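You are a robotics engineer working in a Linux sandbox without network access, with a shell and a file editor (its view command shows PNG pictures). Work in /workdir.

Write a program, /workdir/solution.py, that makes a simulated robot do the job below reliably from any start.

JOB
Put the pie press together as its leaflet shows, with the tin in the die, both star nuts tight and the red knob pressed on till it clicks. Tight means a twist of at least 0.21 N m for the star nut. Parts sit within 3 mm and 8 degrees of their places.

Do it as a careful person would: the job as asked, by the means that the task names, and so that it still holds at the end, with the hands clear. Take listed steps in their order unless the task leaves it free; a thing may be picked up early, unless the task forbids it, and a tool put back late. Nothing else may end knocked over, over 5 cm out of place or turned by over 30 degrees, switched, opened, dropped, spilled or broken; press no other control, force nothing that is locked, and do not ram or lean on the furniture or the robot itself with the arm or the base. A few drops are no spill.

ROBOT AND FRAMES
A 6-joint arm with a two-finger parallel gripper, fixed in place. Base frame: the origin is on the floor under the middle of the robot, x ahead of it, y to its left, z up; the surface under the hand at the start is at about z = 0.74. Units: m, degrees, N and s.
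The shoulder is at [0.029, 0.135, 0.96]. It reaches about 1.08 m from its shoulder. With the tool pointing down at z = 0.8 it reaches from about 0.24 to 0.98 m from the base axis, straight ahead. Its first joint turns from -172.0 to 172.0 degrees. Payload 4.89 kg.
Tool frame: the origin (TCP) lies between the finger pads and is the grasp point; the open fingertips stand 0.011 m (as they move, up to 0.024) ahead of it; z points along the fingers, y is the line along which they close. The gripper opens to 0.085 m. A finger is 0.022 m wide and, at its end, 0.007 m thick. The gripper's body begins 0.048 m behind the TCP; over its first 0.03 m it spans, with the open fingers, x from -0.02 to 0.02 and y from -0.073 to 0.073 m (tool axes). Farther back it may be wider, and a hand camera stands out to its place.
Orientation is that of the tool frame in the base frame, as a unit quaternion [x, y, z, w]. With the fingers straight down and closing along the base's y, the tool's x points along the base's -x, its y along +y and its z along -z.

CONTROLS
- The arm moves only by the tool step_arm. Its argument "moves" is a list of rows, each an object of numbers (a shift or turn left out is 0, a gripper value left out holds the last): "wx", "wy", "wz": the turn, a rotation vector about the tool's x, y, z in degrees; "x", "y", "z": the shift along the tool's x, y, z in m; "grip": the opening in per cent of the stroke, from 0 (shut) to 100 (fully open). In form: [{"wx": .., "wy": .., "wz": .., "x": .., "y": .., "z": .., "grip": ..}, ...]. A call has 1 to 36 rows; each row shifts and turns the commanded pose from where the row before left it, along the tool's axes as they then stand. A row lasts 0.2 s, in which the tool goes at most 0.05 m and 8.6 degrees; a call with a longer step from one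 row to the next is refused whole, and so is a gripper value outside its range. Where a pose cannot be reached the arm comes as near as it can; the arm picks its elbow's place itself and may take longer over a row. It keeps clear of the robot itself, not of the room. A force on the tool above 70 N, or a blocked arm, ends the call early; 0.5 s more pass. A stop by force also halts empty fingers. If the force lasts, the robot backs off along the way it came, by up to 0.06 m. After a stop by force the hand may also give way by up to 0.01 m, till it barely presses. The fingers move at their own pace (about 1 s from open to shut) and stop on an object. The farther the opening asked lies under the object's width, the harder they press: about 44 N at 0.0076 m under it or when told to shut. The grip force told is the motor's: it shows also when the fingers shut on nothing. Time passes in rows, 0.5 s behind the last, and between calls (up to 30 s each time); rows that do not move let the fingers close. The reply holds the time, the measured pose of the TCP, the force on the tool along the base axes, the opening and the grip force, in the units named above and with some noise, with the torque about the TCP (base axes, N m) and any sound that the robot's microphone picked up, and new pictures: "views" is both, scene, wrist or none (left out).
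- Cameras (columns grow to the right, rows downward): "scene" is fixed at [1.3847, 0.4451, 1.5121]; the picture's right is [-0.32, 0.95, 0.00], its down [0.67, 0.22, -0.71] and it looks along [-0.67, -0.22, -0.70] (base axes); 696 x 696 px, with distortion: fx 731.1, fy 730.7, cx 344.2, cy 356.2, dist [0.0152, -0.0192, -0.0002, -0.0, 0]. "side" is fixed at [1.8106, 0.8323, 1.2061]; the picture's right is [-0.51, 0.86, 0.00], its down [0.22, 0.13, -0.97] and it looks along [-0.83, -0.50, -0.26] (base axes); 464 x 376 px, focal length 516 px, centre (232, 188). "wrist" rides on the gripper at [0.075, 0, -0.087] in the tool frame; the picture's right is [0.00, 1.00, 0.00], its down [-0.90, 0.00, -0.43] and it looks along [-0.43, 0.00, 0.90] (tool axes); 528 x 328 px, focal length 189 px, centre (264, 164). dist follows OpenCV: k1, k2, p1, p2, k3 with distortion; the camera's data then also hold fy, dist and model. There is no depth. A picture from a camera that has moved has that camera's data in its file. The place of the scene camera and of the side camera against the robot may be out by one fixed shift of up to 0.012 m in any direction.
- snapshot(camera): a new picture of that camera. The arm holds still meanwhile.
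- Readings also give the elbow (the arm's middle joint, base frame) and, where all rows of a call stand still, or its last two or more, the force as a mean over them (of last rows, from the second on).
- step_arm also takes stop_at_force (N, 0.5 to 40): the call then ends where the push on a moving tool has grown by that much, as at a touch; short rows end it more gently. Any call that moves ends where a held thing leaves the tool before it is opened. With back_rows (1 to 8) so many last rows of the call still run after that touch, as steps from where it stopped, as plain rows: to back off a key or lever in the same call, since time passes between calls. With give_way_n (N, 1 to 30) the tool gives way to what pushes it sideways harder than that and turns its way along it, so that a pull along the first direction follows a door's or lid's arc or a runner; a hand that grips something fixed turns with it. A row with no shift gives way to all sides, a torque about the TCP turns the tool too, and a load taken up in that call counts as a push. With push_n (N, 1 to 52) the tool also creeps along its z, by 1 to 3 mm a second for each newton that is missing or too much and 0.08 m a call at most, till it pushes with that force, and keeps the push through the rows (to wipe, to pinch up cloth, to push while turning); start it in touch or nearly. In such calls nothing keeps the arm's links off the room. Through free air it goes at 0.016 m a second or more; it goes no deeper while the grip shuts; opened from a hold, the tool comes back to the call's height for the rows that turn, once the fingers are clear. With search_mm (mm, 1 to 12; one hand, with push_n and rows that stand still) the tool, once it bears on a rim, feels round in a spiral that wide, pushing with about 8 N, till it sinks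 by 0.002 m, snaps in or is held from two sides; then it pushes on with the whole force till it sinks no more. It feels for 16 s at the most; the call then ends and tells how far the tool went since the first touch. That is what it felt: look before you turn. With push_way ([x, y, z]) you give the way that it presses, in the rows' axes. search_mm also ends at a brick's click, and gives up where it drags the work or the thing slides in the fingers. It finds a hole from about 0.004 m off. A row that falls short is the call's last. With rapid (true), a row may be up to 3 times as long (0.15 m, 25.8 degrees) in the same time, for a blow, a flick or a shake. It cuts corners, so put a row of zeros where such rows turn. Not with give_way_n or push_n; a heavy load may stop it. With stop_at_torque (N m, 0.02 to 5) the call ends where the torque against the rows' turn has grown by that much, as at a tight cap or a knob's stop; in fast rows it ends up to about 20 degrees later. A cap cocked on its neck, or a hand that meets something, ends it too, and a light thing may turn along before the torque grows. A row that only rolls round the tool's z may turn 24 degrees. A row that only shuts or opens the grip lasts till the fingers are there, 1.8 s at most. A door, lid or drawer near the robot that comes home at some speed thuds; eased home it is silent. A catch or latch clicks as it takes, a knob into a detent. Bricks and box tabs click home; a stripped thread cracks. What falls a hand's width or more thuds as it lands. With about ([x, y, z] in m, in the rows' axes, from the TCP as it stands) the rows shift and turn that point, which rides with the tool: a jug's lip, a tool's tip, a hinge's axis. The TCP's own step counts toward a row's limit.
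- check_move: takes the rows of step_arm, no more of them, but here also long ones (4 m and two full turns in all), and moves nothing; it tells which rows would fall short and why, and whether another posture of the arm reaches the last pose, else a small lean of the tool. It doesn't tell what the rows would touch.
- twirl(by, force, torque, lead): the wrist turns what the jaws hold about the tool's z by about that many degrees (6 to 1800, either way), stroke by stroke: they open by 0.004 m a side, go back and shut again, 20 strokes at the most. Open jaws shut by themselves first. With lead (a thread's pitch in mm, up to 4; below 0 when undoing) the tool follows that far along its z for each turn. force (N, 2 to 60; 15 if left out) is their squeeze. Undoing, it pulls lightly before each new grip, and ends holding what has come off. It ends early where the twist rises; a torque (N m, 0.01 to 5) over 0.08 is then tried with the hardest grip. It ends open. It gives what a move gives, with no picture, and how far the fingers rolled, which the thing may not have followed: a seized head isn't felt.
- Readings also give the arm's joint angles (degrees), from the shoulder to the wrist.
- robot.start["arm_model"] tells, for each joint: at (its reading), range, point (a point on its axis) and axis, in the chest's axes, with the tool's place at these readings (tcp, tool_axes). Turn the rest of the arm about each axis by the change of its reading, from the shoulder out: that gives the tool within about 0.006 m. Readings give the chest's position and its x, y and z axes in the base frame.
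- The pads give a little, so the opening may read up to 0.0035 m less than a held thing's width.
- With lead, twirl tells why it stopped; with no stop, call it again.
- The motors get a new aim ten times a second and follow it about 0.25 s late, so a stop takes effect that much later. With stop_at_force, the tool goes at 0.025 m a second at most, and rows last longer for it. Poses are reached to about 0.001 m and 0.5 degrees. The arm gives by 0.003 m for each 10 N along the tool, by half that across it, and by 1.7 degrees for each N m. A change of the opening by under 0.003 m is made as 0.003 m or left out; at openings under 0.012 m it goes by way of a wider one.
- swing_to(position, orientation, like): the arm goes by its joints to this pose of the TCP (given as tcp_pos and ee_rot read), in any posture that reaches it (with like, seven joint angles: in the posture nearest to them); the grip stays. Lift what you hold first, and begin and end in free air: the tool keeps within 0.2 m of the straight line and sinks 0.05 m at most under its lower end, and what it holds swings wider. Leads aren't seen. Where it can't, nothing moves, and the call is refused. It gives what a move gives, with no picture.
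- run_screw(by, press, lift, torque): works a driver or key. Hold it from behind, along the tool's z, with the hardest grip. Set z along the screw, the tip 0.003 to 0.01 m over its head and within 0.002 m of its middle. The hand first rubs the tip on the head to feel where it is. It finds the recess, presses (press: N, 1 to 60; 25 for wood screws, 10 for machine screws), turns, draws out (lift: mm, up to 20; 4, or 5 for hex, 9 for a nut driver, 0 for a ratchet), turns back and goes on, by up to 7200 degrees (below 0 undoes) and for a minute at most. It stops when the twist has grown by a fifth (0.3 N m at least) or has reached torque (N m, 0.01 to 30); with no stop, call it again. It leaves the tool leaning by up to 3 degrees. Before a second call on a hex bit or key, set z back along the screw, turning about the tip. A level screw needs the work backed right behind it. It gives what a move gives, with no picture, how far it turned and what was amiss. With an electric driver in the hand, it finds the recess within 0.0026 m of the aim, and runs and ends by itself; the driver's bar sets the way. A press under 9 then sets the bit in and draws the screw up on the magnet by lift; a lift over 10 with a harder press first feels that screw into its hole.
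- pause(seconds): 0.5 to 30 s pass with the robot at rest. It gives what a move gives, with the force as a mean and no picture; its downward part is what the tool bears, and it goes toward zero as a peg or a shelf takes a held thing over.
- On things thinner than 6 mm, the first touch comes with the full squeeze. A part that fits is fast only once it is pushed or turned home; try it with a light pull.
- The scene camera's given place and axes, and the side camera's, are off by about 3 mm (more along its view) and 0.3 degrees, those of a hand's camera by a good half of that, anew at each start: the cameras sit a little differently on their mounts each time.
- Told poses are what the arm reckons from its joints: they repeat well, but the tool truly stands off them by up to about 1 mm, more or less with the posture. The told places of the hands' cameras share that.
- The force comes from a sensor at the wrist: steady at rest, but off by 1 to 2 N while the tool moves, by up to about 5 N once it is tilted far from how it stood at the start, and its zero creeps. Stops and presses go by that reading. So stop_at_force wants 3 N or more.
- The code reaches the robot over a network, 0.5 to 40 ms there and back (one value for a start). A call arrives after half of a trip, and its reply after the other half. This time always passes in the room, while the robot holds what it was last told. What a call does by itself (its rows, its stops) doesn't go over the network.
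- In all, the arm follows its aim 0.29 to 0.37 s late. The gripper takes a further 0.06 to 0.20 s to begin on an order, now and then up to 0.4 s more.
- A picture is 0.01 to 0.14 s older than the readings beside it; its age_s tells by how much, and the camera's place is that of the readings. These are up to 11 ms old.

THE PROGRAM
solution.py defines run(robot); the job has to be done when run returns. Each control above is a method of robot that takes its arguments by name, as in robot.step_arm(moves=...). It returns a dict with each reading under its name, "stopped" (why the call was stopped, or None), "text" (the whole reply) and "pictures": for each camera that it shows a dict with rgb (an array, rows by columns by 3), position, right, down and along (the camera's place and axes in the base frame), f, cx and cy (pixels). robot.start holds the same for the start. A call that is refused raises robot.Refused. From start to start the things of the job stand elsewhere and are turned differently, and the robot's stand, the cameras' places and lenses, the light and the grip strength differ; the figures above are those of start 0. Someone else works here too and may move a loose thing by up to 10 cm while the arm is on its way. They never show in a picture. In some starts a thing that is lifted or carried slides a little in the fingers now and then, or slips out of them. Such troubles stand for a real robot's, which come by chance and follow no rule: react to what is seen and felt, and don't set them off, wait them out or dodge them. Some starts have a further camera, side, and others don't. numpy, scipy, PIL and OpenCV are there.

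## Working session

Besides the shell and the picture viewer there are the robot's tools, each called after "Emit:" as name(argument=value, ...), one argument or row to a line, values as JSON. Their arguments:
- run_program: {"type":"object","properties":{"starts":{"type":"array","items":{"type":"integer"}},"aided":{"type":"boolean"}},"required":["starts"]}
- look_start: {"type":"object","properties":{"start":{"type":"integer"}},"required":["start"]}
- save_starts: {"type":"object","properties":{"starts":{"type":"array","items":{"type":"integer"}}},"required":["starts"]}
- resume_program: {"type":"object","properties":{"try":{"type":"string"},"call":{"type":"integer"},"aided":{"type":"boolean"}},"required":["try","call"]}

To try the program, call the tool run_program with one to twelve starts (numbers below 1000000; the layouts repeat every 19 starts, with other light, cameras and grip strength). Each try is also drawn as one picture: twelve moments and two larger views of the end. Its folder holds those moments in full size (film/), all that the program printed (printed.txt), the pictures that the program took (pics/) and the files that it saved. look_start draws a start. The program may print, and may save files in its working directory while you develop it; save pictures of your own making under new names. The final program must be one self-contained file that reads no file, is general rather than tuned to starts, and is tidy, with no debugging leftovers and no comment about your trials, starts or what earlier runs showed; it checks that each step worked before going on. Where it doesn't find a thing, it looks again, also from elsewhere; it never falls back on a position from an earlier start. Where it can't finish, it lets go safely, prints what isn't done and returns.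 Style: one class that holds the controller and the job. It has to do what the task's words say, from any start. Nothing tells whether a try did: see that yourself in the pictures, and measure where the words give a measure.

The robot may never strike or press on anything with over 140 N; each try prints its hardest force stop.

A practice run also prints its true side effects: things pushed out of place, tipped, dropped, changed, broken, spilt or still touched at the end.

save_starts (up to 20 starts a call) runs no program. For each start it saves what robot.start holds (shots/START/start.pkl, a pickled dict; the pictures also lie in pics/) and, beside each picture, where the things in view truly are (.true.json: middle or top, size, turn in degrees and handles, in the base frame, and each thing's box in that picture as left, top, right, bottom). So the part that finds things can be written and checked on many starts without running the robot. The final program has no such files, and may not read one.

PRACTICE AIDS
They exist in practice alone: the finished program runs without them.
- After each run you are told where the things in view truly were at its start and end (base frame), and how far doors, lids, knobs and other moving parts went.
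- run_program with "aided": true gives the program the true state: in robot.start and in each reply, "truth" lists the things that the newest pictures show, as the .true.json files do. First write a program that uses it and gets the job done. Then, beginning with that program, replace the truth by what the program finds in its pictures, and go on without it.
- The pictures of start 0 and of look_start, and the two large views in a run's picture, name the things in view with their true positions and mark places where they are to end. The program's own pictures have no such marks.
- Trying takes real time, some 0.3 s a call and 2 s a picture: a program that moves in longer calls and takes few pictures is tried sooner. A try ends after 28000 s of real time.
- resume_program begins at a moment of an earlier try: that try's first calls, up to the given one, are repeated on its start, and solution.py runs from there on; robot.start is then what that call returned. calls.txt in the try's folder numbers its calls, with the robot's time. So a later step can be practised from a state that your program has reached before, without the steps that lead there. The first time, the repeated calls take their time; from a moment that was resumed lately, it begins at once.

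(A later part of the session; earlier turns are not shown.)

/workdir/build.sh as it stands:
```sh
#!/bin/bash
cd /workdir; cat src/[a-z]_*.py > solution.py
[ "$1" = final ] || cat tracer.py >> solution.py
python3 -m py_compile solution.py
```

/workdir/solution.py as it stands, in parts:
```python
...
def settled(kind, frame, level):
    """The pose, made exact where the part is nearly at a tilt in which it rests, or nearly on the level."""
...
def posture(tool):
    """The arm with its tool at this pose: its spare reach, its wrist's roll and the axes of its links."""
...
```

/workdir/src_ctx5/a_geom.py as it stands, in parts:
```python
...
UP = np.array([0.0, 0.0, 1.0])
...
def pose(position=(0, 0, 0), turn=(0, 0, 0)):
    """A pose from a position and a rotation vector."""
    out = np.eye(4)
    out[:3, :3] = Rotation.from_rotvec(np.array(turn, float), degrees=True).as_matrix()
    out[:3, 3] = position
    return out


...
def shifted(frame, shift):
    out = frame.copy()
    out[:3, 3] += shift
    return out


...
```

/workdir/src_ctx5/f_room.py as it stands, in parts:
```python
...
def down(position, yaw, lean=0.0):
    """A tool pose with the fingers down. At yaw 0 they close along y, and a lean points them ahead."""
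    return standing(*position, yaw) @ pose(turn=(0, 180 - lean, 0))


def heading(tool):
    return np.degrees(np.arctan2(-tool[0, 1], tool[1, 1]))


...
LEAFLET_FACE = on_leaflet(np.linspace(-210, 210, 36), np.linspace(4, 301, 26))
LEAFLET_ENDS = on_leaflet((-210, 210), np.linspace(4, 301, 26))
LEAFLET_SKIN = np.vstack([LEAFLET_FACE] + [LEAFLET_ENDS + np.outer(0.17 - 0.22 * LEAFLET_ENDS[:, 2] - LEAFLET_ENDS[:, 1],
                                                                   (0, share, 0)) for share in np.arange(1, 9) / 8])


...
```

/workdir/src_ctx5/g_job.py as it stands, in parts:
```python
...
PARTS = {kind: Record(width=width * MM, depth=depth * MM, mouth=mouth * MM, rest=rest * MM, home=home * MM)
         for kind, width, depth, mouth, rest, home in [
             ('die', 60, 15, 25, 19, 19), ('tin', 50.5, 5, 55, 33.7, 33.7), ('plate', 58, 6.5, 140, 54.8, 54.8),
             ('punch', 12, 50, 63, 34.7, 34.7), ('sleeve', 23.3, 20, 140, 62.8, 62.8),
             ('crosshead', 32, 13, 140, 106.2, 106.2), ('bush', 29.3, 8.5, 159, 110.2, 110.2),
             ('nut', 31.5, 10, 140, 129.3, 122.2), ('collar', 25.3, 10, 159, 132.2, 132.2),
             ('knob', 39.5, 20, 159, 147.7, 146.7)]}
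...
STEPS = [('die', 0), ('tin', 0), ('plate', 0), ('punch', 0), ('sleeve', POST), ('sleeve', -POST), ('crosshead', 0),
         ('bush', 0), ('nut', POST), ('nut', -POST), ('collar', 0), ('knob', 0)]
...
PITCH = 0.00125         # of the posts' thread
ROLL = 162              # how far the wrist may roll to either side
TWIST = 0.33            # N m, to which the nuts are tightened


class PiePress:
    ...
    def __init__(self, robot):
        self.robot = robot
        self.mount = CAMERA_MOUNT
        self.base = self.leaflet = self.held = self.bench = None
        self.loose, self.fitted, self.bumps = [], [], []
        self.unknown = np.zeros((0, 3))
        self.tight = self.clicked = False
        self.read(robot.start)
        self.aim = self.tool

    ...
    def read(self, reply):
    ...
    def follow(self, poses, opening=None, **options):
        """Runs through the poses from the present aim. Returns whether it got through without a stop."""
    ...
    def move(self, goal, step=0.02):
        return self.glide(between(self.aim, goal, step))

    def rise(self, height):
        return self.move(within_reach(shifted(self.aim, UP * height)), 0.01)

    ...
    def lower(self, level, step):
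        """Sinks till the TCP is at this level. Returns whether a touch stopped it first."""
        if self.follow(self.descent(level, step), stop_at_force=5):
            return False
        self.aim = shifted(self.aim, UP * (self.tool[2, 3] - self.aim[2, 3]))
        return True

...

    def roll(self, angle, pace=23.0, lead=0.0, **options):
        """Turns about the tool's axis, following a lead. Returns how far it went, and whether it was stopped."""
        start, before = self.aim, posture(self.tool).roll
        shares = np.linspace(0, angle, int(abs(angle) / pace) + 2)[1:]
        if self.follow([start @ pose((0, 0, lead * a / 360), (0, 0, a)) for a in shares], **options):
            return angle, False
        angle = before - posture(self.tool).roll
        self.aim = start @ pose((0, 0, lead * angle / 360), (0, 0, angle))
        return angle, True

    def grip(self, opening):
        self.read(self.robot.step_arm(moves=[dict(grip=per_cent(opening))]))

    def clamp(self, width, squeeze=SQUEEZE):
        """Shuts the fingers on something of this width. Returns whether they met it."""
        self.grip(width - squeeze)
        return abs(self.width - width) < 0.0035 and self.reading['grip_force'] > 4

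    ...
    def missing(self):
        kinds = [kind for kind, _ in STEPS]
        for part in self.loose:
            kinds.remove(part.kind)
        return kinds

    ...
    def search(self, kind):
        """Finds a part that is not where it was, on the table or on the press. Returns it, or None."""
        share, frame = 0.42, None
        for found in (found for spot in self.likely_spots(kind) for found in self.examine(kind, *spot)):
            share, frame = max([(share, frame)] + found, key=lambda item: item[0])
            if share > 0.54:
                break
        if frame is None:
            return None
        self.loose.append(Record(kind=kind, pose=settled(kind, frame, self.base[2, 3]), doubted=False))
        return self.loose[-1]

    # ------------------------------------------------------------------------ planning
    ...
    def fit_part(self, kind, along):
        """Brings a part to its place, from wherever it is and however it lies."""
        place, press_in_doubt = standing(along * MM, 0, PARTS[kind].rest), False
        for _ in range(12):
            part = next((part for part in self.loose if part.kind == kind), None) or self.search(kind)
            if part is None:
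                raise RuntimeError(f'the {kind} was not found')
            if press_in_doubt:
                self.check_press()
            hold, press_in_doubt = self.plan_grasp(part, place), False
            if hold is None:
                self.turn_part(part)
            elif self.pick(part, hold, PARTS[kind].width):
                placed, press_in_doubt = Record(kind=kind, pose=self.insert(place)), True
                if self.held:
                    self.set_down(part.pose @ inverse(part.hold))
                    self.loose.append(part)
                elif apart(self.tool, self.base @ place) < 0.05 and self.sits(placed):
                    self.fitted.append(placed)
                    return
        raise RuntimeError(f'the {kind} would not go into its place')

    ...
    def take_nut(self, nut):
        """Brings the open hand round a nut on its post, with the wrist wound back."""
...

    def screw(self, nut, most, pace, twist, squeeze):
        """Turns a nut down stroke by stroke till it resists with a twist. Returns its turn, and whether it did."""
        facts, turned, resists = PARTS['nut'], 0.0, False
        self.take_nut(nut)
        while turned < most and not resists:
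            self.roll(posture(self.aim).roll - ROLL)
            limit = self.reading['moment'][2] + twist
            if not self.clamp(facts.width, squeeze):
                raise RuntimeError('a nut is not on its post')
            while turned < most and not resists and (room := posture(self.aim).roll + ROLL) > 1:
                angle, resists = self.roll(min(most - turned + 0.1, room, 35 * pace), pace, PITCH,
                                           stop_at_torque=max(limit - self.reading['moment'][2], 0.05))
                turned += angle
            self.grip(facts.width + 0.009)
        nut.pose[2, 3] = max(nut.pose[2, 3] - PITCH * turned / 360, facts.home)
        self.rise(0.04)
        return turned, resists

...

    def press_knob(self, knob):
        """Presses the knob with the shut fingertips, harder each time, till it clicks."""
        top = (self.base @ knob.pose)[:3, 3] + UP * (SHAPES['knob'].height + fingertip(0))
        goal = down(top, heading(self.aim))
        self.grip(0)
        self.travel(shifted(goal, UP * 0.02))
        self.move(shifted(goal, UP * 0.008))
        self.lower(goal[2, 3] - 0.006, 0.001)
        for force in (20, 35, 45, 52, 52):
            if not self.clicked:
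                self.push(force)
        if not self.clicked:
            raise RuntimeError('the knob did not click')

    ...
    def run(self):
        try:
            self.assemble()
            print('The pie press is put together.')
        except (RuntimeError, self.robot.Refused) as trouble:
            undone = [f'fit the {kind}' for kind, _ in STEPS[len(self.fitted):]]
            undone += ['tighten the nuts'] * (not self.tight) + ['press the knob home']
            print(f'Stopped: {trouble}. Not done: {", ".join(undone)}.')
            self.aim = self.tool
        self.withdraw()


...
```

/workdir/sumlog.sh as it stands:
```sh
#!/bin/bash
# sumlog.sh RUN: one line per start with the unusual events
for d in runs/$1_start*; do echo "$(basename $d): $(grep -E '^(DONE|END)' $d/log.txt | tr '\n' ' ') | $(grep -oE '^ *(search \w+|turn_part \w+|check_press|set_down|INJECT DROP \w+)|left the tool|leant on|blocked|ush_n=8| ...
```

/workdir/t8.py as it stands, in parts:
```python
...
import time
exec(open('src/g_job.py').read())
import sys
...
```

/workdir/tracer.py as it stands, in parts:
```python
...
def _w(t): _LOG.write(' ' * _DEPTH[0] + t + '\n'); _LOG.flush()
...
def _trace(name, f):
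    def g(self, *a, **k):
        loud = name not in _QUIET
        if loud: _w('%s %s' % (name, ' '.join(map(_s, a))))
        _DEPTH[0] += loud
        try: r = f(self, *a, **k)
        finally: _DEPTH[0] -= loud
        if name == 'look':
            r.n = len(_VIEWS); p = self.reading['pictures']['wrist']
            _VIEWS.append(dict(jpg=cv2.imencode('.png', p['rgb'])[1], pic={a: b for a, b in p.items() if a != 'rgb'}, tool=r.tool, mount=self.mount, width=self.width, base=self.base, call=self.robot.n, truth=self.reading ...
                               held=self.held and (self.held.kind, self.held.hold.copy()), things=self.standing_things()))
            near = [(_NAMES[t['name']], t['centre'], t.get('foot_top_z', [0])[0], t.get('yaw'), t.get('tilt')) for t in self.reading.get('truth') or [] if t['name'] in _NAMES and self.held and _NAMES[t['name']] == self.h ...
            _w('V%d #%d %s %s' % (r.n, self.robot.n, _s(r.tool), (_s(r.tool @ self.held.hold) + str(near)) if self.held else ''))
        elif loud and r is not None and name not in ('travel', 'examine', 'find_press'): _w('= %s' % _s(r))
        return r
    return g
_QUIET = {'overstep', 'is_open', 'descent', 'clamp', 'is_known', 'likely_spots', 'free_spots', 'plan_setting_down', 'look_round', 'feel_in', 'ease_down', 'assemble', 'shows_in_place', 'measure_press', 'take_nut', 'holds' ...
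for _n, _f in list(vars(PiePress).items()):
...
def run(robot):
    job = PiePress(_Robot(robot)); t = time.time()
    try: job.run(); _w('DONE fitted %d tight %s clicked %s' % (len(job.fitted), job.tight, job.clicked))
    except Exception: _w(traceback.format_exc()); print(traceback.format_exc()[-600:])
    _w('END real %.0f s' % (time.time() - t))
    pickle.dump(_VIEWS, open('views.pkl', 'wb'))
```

View /workdir/runs/019_start45/film.png

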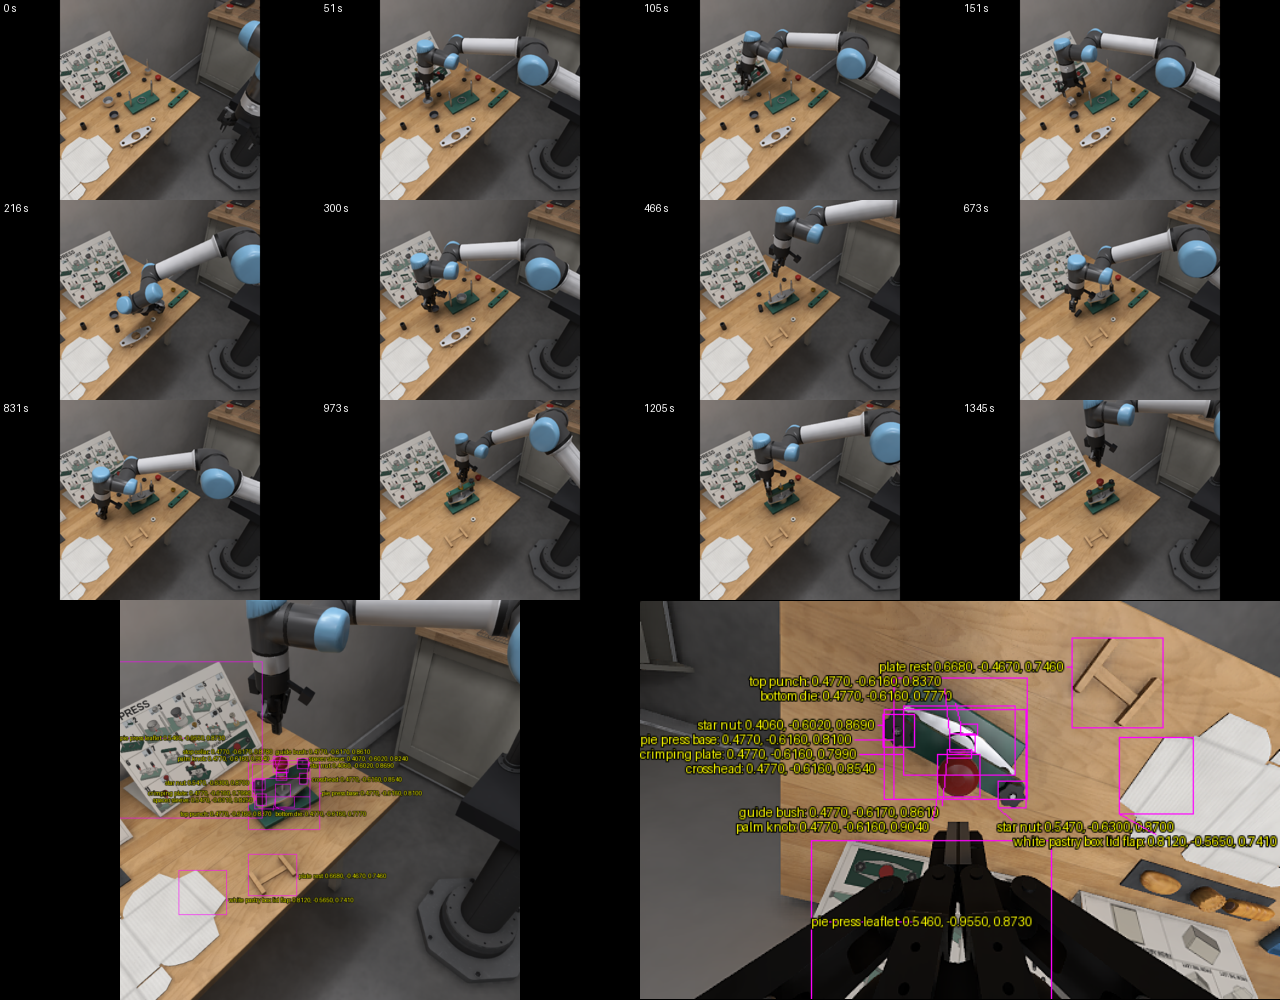

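```bash
cd /workdir && cat exp.sh; cat x3.py | head -60; grep -A400 tighten_nuts runs/019_start48/log.txt | sed -n '/= (114.6/,/fit_part collar/p' | grep -vE 'travel|fit  ' | cut -c1-150 | tail -32
```

```text
#!/bin/bash
# exp.sh file: solution = modules + tracer + experiment(job)
cd /workdir; cat src/[a-z]_*.py tracer.py $1 > solution.py; echo 'PiePress.run = experiment' >> solution.py; python3 -m py_compile solution.py
def experiment(j):
    r = j.robot; home = j.tool.copy()
    def tr(tag):
        o = r.step_arm(moves=[{}], views='wrist')
        _w(tag + str([(t['centre'], t['yaw'], t['tilt']) for t in o['truth'] if t['name'] in ('crimping plate', 'pie press base')]))
    seat = home[2, 3] - 0.0892
    def go(off):
        j.move(shifted(home, UP * .004), .004); j.move(home @ standing(off[0] * MM, off[1] * MM, 0.010, off[2]), .004)
    def back():
        j.aim = j.tool; j.move(shifted(j.aim, UP * (home[2, 3] - j.aim[2, 3])), .004)
    for off in ((1.8, 0, 0), (0, 1.8, 0), (0, 0, 1.4), (1.5, -1, 1)):
        _w('ADMIT %s' % (off,)); go(off)
        for _ in range(5):
            if not j.lower(seat + .02, .0015, 4): break
            zero = r.pause(seconds=.5)
            j.follow([shifted(j.aim, -UP * .0014)] * 4)
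            f = np.array(j.reading['ft_force']); m = j.reading['moment'][2]
            j.follow([shifted(j.aim, UP * .004)] * 4)
            f -= j.reading['ft_force']; m -= j.reading['moment'][2]
            n = np.linalg.norm(f[:2]) + abs(m) / .072
            _w('f %s m %.2f' % (_s(f), m))
            j.aim = shifted(pose(turn=(0, 0, np.degrees(m / .072 / n * .0008 / .072))) @ shifted(j.aim, -j.aim[:3, 3]), j.aim[:3, 3] + f * (1, 1, 0) / n * .0008)
        tr('after '); back()
    for off in ((1.8, 0, 0), (0, 1.8, 0), (0, 0, 1.4)):
        _w('GIVE %s' % (off,)); go(off)
        try: j.follow(between(j.aim, shifted(j.aim, -UP * .045), .0015), give_way_n=2)
        except r.Refused as e: _w(str(e))
        tr('after '); back()
  V64 #290 <657.7 173.3 930.9 h166.3 l0.2> 
  #291 t633 st1 <658.0 173.2 921.0 h166.4 l0.3> F(-0.6 0.7 0.9) M(-0.08 -0.09 -0.02) w44.1 g0 
  #292 t635 st8,force=5 <658.0 173.3 890.3 h166.4 l0.3> F(0.0 0.5 1.0) M(-0.05 0.04 -0.03) w44.1 g0 
  #293 t636 st1 <658.0 173.3 890.4 h165.9 l0.3> F(0.1 0.0 1.2) M(0.01 0.04 -0.02) w44.1 g0 
  #294 t638 st1 <658.3 174.7 890.9 h165.9 l0.3> F(0.6 2.3 1.3) M(0.12 -0.01 -0.05) w31.6 g39 
  #295 t640 st36,orque=0.36 <657.9 174.7 890.9 h145.4 l0.4> F(-0.6 0.7 1.1) M(0.13 -0.02 -0.28) w30.8 g37 stopped in row 8: the torque grew by the amo
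  #296 t642 st1 <657.9 174.8 890.9 h146.2 l0.3> F(-0.2 -0.1 0.7) M(0.04 -0.01 -0.03) w41.3 g0 
  #297 t643 st5 <657.7 174.7 930.5 h146.2 l0.3> F(-0.2 -0.1 0.8) M(0.00 0.00 -0.01) w41.3 g0 
 = (20.32 True)
 screw nut 1000 4 0.33 0.009
   #298 t645 st7 <802.6 175.8 930.5 h165.6 l0.2> F(-0.5 -0.1 0.6) M(0.02 -0.05 -0.05) w44.1 g0 
  V65 #299 <802.5 175.8 930.7 h165.5 l0.1> 
  #300 t647 st1 <802.5 175.8 920.7 h165.5 l0.2> F(-0.1 0.1 1.0) M(-0.01 0.01 -0.01) w44.1 g0 
  #301 t650 st8,force=5 <802.9 175.9 889.9 h165.5 l0.2> F(-0.4 0.1 0.5) M(-0.04 -0.06 -0.01) w44.1 g0 
  #302 t650 st1 <802.9 175.9 890.0 h165.5 l0.2> F(-0.4 0.2 0.6) M(-0.04 -0.06 -0.01) w44.1 g0 
  #303 t652 st1 <802.6 174.7 890.5 h164.9 l0.1> F(-1.3 -2.1 1.3) M(0.20 -0.05 -0.11) w31.6 g35 
  #304 t653 st36,orque=0.43 <802.7 174.5 890.4 h154.9 l0.2> F(-0.5 0.5 1.2) M(-0.10 0.03 -0.29) w31.2 g34 stopped in row 5: the torque grew by the amo
  #305 t654 st1 <802.7 174.4 890.4 h155.5 l0.2> F(-0.2 0.6 0.8) M(-0.09 -0.03 -0.02) w40.2 g0 
  #306 t656 st5 <802.6 174.1 930.2 h155.5 l0.2> F(0.2 0.0 0.5) M(0.01 0.03 -0.02) w40.2 g0 
 = (10.05 True)
 screw nut 1000 4 0.33 0.009
   #307 t658 st7 <657.8 172.9 930.5 h166.2 l0.2> F(0.2 -0.3 0.6) M(0.06 0.06 0.00) w43.3 g0 
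  V66 #308 <657.9 172.8 930.4 h166.1 l0.2> 
  #309 t660 st1 <657.1 173.7 919.9 h166.1 l0.3> F(0.0 0.1 0.8) M(-0.03 0.01 -0.02) w43.3 g0 
  #310 t662 st8,force=5 <657.7 173.7 890.8 h166.1 l0.2> F(-0.3 -0.2 1.1) M(0.03 -0.03 0.00) w43.3 g0 
  #311 t663 st1 <657.8 173.7 891.1 h166.1 l0.2> F(-0.2 0.1 0.7) M(-0.03 -0.01 0.01) w43.3 g0 
  #312 t665 st1 <657.9 174.6 891.4 h166.2 l0.2> F(0.5 2.2 1.1) M(-0.19 -0.02 0.03) w31.6 g39 
  #313 t666 st36,orque=0.31 <657.9 174.7 891.3 h160.5 l0.2> F(0.4 0.9 1.1) M(0.00 0.05 -0.23) w31.6 g39 stopped in row 3: the torque grew by the amoun
  #314 t667 st1 <657.9 174.7 891.3 h160.7 l0.2> F(0.1 -0.1 0.9) M(0.04 0.04 -0.02) w41.0 g0 
  #315 t669 st5 <657.8 174.9 931.3 h160.7 l0.2> F(0.1 0.1 0.8) M(-0.02 0.05 -0.02) w41.0 g0 
 = (5.736 True)
fit_part collar 0
```

```bash
cd /workdir && cat > x5.py <<'EOF'
def experiment(j):
    r = j.robot
    spots = eval(open('/workdir/spots.txt').read()) if False else SPOTS
    for x, y, z, h in spots:
        goal = down((x, y, z), h)
        j.move(shifted(goal, UP * .04)); j.move(shifted(goal, UP * .03)); j.lower(z, .004)
        def yaw():
            o = r.step_arm(moves=[{}], views='wrist')
            return [(t['yaw'], t['centre'][2]) for t in o['truth'] if t['name'] == 'star nut' and abs(t['centre'][0] - x) < .02 and abs(t['centre'][1] - y) < .02]
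        zero = r.pause(seconds=.5)['moment'][2]
        out = ['open %s' % yaw()]
        j.grip(0)
        out.append('shut %.2f' % (r.pause(seconds=.5)['moment'][2] - zero))
        for k in range(16):
            j.follow([j.aim @ pose(turn=(0, 0, 1.5))] * 3)
            m = j.reading['moment'][2] - zero
            out.append('%.1f:%.2f%s' % (h - heading(j.tool), m, yaw()[0][0] if k % 3 == 2 and False else ''))
            if k % 3 == 2: out.append(str(yaw()))
            if m > .55: break
        print(' '.join(out))
        j.grip(.044); j.rise(.04)
SPOTS = [(.6578, .1747, .8908, 160), (.8026, .1745, .8904, 160)]
EOF
./exp.sh x5.py
```

```text
(no output)
```

Emit:
resume_program(
  try="019_start48",
  call=315,
  aided=true,
)

```text
start 48: the program ran to its end; ended at 728 s after 48 calls; force stops 0; side effects: none; picture: runs/020_start48/film.png
truly, at the start (base frame, m): pie press base middle [0.73, 0.175, 0.81], turned 180.0 degrees; bottom die middle [0.881, 0.23, 0.758], turned 2.0 degrees; party pie tin middle [1.004, 0.12, 0.751], turned -64.0 degrees; crimping plate middle [0.842, 0.343, 0.756], turned -165.0 degrees; top punch middle [0.648, 0.083, 0.802], turned 77.0 degrees; crosshead middle [0.573, 0.36, 0.748], turned 174.0 degrees; guide bush middle [0.574, 0.045, 0.751], turned 40.0 degrees; stop collar middle [0.499, 0.187, 0.746], turned -101.0 degrees; spacer sleeve middle [0.897, 0.133, 0.761], turned 141.0 degrees; spacer sleeve middle [0.673, 0.299, 0.761], turned 72.0 degrees; star nut middle [0.597, 0.171, 0.748], turned 88.0 degrees; star nut middle [0.715, 0.076, 0.748], turned 111.0 degrees; palm knob middle [0.587, 0.261, 0.757], turned -43.0 degrees; pie press leaflet middle [0.695, -0.127, 0.873],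 turned 180.0 degrees
truly, at the end (base frame, m): pie press base middle [0.73, 0.175, 0.81], turned 180.0 degrees; bottom die middle [0.73, 0.175, 0.777], turned 47.0 degrees; party pie tin middle [0.73, 0.176, 0.784], turned -64.0 degrees; crimping plate middle [0.73, 0.175, 0.799], turned 180.0 degrees; top punch middle [0.73, 0.175, 0.837], turned 77.0 degrees; crosshead middle [0.73, 0.175, 0.854], turned 180.0 degrees; guide bush middle [0.73, 0.176, 0.861], turned 55.0 degrees; stop collar middle [0.499, 0.187, 0.746], turned -101.0 degrees; spacer sleeve middle [0.658, 0.176, 0.825], turned 142.0 degrees; spacer sleeve middle [0.802, 0.175, 0.824], turned 71.0 degrees; star nut middle [0.802, 0.175, 0.87], turned -41.0 degrees; star nut middle [0.658, 0.175, 0.87], turned 134.0 degrees; palm knob middle [0.587, 0.261, 0.757], turned -43.0 degrees; plate rest middle [0.842, 0.343, 0.746], turned -165.0 degrees; white pastry box lid flap middle [1.062, 0.235, 0.741], turned to 0.0 degrees (shut 90.0, open 0.0); pie press leaflet middle [0.695, -0.127, 0.873], turned 180.0 degrees
truly, parts that move: white pastry box lid flap turns from 90 (shut) to 0 (open) degrees: 0 at the start, 0 to 0 on the way, 0 at the end; white pastry box lid turns from 90 (shut) to 0 (open) degrees: 0 at the start, 0 to 0 on the way, 0 at the end; white pastry box left lid wing turns from 90 (shut) to 0 (open) degrees: 0 at the start, 0 to 0 on the way, 0 at the end; white pastry box right lid wing turns from 90 (shut) to 0 (open) degrees: 0 at the start, 0 to 0 on the way, 0 at the end
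open [(156.0, 0.87)] shut 0.06 1.0:0.09 2.5:0.19 3.8:0.22 [(152.0, 0.87)] 5.4:0.27 7.0:0.25 8.4:0.31 [(147.0, 0.87)] 9.7:0.25 11.2:0.31 12.8:0.24 [(143.0, 0.87)] 14.6:0.33 15.7:0.27 17.4:0.27 [(139.0, 0.87)] 18.7:0.22 20.2:0.23 21.9:0.34 [(135.0, 0.87)] 23.1:0.26
open [(-39.0, 0.87)] shut -0.11 1.2:0.21 2.3:0.16 3.8:0.36 [(-39.0, 0.87)] 5.2:0.53 6.5:0.41 8.0:0.41 [(-40.0, 0.87)] 9.3:0.67
```

```bash
cd /workdir
grep -A400 tighten_nuts runs/019_start48/log.txt | grep -B5 -A12 '= (1930' | tail -19 | grep -vE 'travel|fit  ' | cut -c1-150
```

```text
--
  #250 t532 st15 <802.6 174.8 890.8 h165.2 l0.2> F(0.0 0.2 0.4) M(-0.02 0.04 -0.04) w41.0 g0 
  #251 t534 st1 <802.5 174.5 891.0 h165.3 l0.1> F(-0.1 -0.3 0.5) M(-0.01 0.03 -0.03) w30.8 g18 
  #252 t538 st14,orque=0.14 <802.2 174.9 889.9 h-144.7 l0.2> F(-0.3 0.4 3.3) M(-0.01 -0.01 0.02) w30.8 g18 
  #253 t538 st1 <802.4 175.0 888.7 h-144.4 l0.2> F(-0.2 0.2 1.2) M(0.02 -0.02 0.00) w40.6 g0 
  #254 t540 st5 <802.3 175.0 928.7 h-144.4 l0.2> F(-0.5 -0.7 0.1) M(0.10 -0.06 -0.01) w40.6 g0 
 = (1930 False)
 screw nut 1000 4 0.33 0.009
   #255 t548 st36 <802.0 174.8 931.4 h133.6 l0.1> F(-0.3 0.0 0.5) M(0.02 -0.01 -0.02) w43.3 g0 
   #256 t550 st5 <802.0 174.8 931.4 h165.2 l0.1> F(-0.1 0.3 0.7) M(-0.04 0.01 -0.02) w43.3 g0 
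  V61 #257 <802.0 174.8 931.4 h165.1 l0.2> 
  #258 t552 st1 <802.1 175.0 920.9 h165.1 l0.1> F(0.0 0.2 0.7) M(-0.02 0.05 -0.02) w43.3 g0 
```

```bash
cd /workdir && cat > x5.py <<'EOF'
def experiment(j):
    r = j.robot
    total = [0, 0]
    for go, (amount, pace) in enumerate([(140, 10)] * 2 + [(40, 4)] * 8):
        i = go % 2; x, y = SPOTS[i]; z = .8905
        goal = down((x, y, z), 160)
        j.move(shifted(goal, UP * .04)); j.move(shifted(goal, UP * .03)); j.lower(z, .004)
        zero = r.pause(seconds=.5)['moment'][2]
        j.grip(0); out = []
        for k in range(int(amount / pace)):
            j.follow([j.aim @ pose((0, 0, PITCH * pace / 360), (0, 0, pace * n / 2)) for n in (1, 2)] + [j.aim @ pose((0, 0, PITCH * pace / 360), (0, 0, pace))])
            m = j.reading['moment'][2] - zero; total[i] += pace
            out.append('%.0f' % (m * 100))
            if m > .55: break
        j.grip(.044); j.rise(.04)
        o = r.step_arm(moves=[{}], views='wrist')
        print(i, total, ' '.join(out), [(t['yaw'], t['centre'][2]) for t in o['truth'] if t['name'] == 'star nut'], [t['tilt'] for t in o['truth'] if t['name'] == 'crosshead'])
SPOTS = [(.8026, .1748), (.6579, .1747)]
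EOF
./exp.sh x5.py
```

```text
(no output)
```

Emit:
resume_program(
  try="019_start48",
  call=257,
  aided=true,
)

```text
start 48: the program ran to its end; ended at 811 s after 188 calls; force stops 0; side effects: none; picture: runs/021_start48/film.png
truly, at the start (base frame, m): pie press base middle [0.73, 0.175, 0.81], turned 180.0 degrees; bottom die middle [0.881, 0.23, 0.758], turned 2.0 degrees; party pie tin middle [1.004, 0.12, 0.751], turned -64.0 degrees; crimping plate middle [0.842, 0.343, 0.756], turned -165.0 degrees; top punch middle [0.648, 0.083, 0.802], turned 77.0 degrees; crosshead middle [0.573, 0.36, 0.748], turned 174.0 degrees; guide bush middle [0.574, 0.045, 0.751], turned 40.0 degrees; stop collar middle [0.499, 0.187, 0.746], turned -101.0 degrees; spacer sleeve middle [0.897, 0.133, 0.761], turned 141.0 degrees; spacer sleeve middle [0.673, 0.299, 0.761], turned 72.0 degrees; star nut middle [0.597, 0.171, 0.748], turned 88.0 degrees; star nut middle [0.715, 0.076, 0.748], turned 111.0 degrees; palm knob middle [0.587, 0.261, 0.757], turned -43.0 degrees; pie press leaflet middle [0.695, -0.127, 0.873], turned 180.0 degrees
truly, at the end (base frame, m): pie press base middle [0.73, 0.175, 0.81], turned 180.0 degrees; bottom die middle [0.731, 0.175, 0.777], turned 47.0 degrees; party pie tin middle [0.73, 0.176, 0.784], turned -64.0 degrees; crimping plate middle [0.731, 0.175, 0.799], turned 180.0 degrees; top punch middle [0.73, 0.175, 0.837], turned 77.0 degrees; crosshead middle [0.73, 0.175, 0.854], turned 180.0 degrees; guide bush middle [0.731, 0.175, 0.861], turned 54.0 degrees; stop collar middle [0.499, 0.187, 0.746], turned -101.0 degrees; spacer sleeve middle [0.658, 0.176, 0.824], turned 142.0 degrees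; spacer sleeve middle [0.802, 0.175, 0.824], turned 71.0 degrees; star nut middle [0.802, 0.175, 0.87], turned 44.0 degrees; star nut middle [0.658, 0.175, 0.87], turned 0.0 degrees; palm knob middle [0.587, 0.261, 0.757], turned -43.0 degrees; plate rest middle [0.842, 0.343, 0.746], turned -165.0 degrees; pie press leaflet middle [0.695, -0.127, 0.873], turned 180.0 degrees; white pastry box lid flap middle [1.062, 0.235, 0.741], turned to 0.0 degrees (shut 90.0, open 0.0)
truly, parts that move: white pastry box lid flap turns from 90 (shut) to 0 (open) degrees: 0 at the start, 0 to 0 on the way, 0 at the end; white pastry box lid turns from 90 (shut) to 0 (open) degrees: 0 at the start, 0 to 0 on the way, 0 at the end; white pastry box left lid wing turns from 90 (shut) to 0 (open) degrees: 0 at the start, 0 to 0 on the way, 0 at the end; white pastry box right lid wing turns from 90 (shut) to 0 (open) degrees: 0 at the start, 0 to 0 on the way, 0 at the end
0 [140, 0] 1 5 2 1 6 4 2 5 2 3 2 2 4 4 [(-177.0, 0.87), (-71.0, 0.871)] [0]
1 [140, 140] 3 1 2 1 2 2 -1 3 0 3 1 4 1 -4 [(-177.0, 0.87), (150.0, 0.87)] [0]
0 [180, 140] -1 2 2 1 1 1 4 3 2 2 [(142.0, 0.87), (150.0, 0.87)] [0]
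1 [180, 180] 0 1 2 -3 1 3 0 2 2 2 [(142.0, 0.87), (109.0, 0.87)] [0]
0 [220, 180] 1 -1 0 -1 4 2 2 2 3 1 [(103.0, 0.87), (109.0, 0.87)] [0]
1 [220, 220] 3 3 2 3 1 4 1 6 6 11 [(103.0, 0.87), (70.0, 0.87)] [0]
0 [260, 220] 6 13 12 15 14 17 18 19 25 19 [(65.0, 0.87), (70.0, 0.87)] [0]
1 [260, 260] 10 -1 19 21 2 23 20 15 13 15 [(65.0, 0.87), (33.0, 0.87)] [0]
0 [300, 260] 36 42 37 47 48 40 45 32 23 24 [(44.0, 0.87), (33.0, 0.87)] [0]
1 [300, 300] 16 41 23 46 45 40 44 33 36 46 [(44.0, 0.87), (0.0, 0.87)] [0]
```

```bash
cd /workdir
python3 - <<'EOF'
p='src/g_job.py'; s=open(p).read()
def rep(a,b):
    global s
    assert s.count(a)==1,(s.count(a),a)
    s=s.replace(a,b)
rep("('nut', 31.5, 10, 140, 129.3, 122.2)","('nut', 31.5, 10, 140, 129.3, 121.9)")
rep("TWIST = 0.33            # N m, to which the nuts are tightened\n",
    "TWIST = 0.35            # N m, to which the nuts are tightened\n"
    "LEAST_TWIST = 0.26      # N m, which will do where the fingers slip round a nut before that\n")
rep('''    def roll(self, angle, pace=23.0, lead=0.0, **options):''','''    def roll(self, angle, lead=0.0, **options):''')
rep("int(abs(angle) / pace) + 2","int(abs(angle) / 23) + 2")
rep('''        kinds = [kind for kind, _ in STEPS]
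        for part in self.loose:''','''        kinds = [kind for kind, _ in STEPS]
        for part in self.fitted + self.loose:''')
rep('''            part = next((part for part in self.loose if part.kind == kind), None) or self.search(kind)
            if part is None:
                raise RuntimeError(f'the {kind} was not found')
''','''            if kind in self.missing() and not self.search(kind):
                raise RuntimeError(f'the {kind} was not found')
            part = [part for part in self.loose if part.kind == kind][-1]
''')
rep('''on the table or on the press. Returns it, or None."""''','''on the table or on the press. Returns whether it did."""''')
rep('''        if frame is None:
            return None
        self.loose.append(Record(kind=kind, pose=settled(kind, frame, self.base[2, 3]), doubted=False))
        return self.loose[-1]
''','''        if frame is not None:
            self.loose.append(Record(kind=kind, pose=settled(kind, frame, self.base[2, 3]), doubted=False))
        return frame is not None
''')
a=s.index("    def screw(self, nut"); b=s.index("    def press_knob")
s=s[:a]+'''    def clamp_nut(self, squeeze):
        if not self.clamp(PARTS['nut'].width, squeeze):
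            raise RuntimeError('a nut is not on its post')

    def run_down(self, nut):
        """Spins a nut down its thread, stroke by stroke, as far as the crosshead."""
        facts = PARTS['nut']
        self.take_nut(nut)
        while (left := (nut.pose[2, 3] - facts.home) / PITCH * 360) > 1:
            self.roll(posture(self.aim).roll - ROLL)
            self.clamp_nut(0.004)
            angle, stopped = self.roll(min(left, 2 * ROLL), PITCH, stop_at_torque=0.15)
            nut.pose[2, 3] -= PITCH * angle / 360
            self.grip(facts.width + 0.009)
            if stopped and angle < 60:
                break
        self.rise(0.04)
        if nut.pose[2, 3] > facts.home + 0.0025:
            raise RuntimeError('a nut binds before it is down')

    def nip_up(self, nut):
        """Turns a nut a little further in small steps. Returns the greatest twist that it bore at rest."""
        self.take_nut(nut)
        zero, twist = self.reading['moment'][2], 0.0
        self.clamp_nut(0.012)
        for _ in range(10):
            if twist < TWIST:
                self.follow([self.aim @ pose((0, 0, PITCH * angle / 360), (0, 0, angle)) for angle in (2, 4, 4)])
                twist = max(twist, self.reading['moment'][2] - zero)
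        self.grip(PARTS['nut'].width + 0.009)
        self.rise(0.04)
        return twist

    def tighten_nuts(self):
        """Runs both nuts down, then tightens them by turns, which keeps the crosshead level."""
        nuts, twists = [part for part in self.fitted if part.kind == 'nut'], [0.0]
        for nut in nuts[::-1]:
            self.run_down(nut)
        for nut in nuts[::-1] * 20:
            twists.append(self.nip_up(nut))
            if min(twists[-2:]) >= TWIST or min(twists[-4:]) >= LEAST_TWIST:
                self.twist = min(twists[-2:])
                return
        raise RuntimeError('the nuts do not get tight')

'''+s[b:]
rep("        self.tight = self.clicked = False\n","        self.twist, self.clicked = 0.0, False\n")
rep("print('The pie press is put together.')","print(f'The pie press is put together: both nuts bore {self.twist:.2f} N m or more, and the knob clicked.')")
rep("(not self.tight)","(not self.twist)")
open(p,'w').write(s)
t=open('tracer.py').read().replace("job.tight","'%.2f' % job.twist").replace("'clamp',","'clamp', 'clamp_nut',")
open('tracer.py','w').write(t)
t=open('sumlog.sh').read().replace("grep -E '^ = \\([0-9.e-]+ (True|False)\\)'","grep -E '^ = [0-9.e-]+$'").replace("-A400","-A900")
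open('sumlog.sh','w').write(t)
EOF
cat sumlog.sh; ./build.sh final; awk 'length>120{print FILENAME": "FNR": "length}' src/*.py; python3 -m pyflakes solution.py 2>&1 | head; ./build.sh
```

```text
#!/bin/bash
# sumlog.sh RUN: one line per start with the unusual events
for d in runs/$1_start*; do echo "$(basename $d): $(grep -E '^(DONE|END)' $d/log.txt | tr '\n' ' ') | $(grep -oE '^ *(search \w+|turn_part \w+|check_press|set_down|INJECT DROP \w+)|left the tool|leant on|blocked|ush_n=8|Traceback' $d/log.txt | sed 's/^ *//' | uniq -c | awk '{c=$1; $1=""; printf "%s%s,", $0, (c>1?" x" c:"")}') | nuts $(grep -A900 tighten_nuts $d/log.txt | grep -E '^ = [0-9.e-]+$' | tr -d '=()\n' | sed 's/True/T/g; s/False/F/g')"; done
src/f_room.py: 101: 121
python3.13: No module named pyflakes
```

```bash
cd /workdir && python3 - <<'EOF'
p='src/g_job.py'; s=open(p).read()
def rep(a,b):
    global s
    assert s.count(a)==1,(s.count(a),a)
    s=s.replace(a,b)
rep("""        facts = PARTS['nut']
        self.take_nut(nut)
        while (left""","""        facts, stalls = PARTS['nut'], 0
        self.take_nut(nut)
        while stalls < 3 and (left""")
rep("""            self.grip(facts.width + 0.009)
            if stopped and angle < 60:
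                break
""","""            stalls += stopped
            self.grip(facts.width + 0.009)
""")
rep("except (RuntimeError, self.robot.Refused) as trouble:","except Exception as trouble:")
open(p,'w').write(s)
p='src/f_room.py'; s=open(p).read()
rep("""LEAFLET_SKIN = np.vstack([LEAFLET_FACE] + [LEAFLET_ENDS + np.outer(0.17 - 0.22 * LEAFLET_ENDS[:, 2] - LEAFLET_ENDS[:, 1],
                                                                   (0, share, 0)) for share in np.arange(1, 9) / 8])
""","""LEAFLET_DEPTHS = np.outer(0.17 - 0.22 * LEAFLET_ENDS[:, 2] - LEAFLET_ENDS[:, 1], (0, 1, 0))
LEAFLET_SKIN = np.vstack([LEAFLET_FACE] + [LEAFLET_ENDS + LEAFLET_DEPTHS * share for share in np.arange(1, 9) / 8])
""")
rep("> 40\n\n\n\n# ---","> 40\n\n\n# ---")
open(p,'w').write(s)
p='tracer.py'; s=open(p).read()
rep("""        try: r = f(self, *a, **k)
        finally""","""        try: r = f(self, *a, **k)
        except Exception:
            if name == 'assemble': _w(traceback.format_exc())
            raise
        finally""")
open(p,'w').write(s)
EOF
./build.sh
```

```text
(no output)
```

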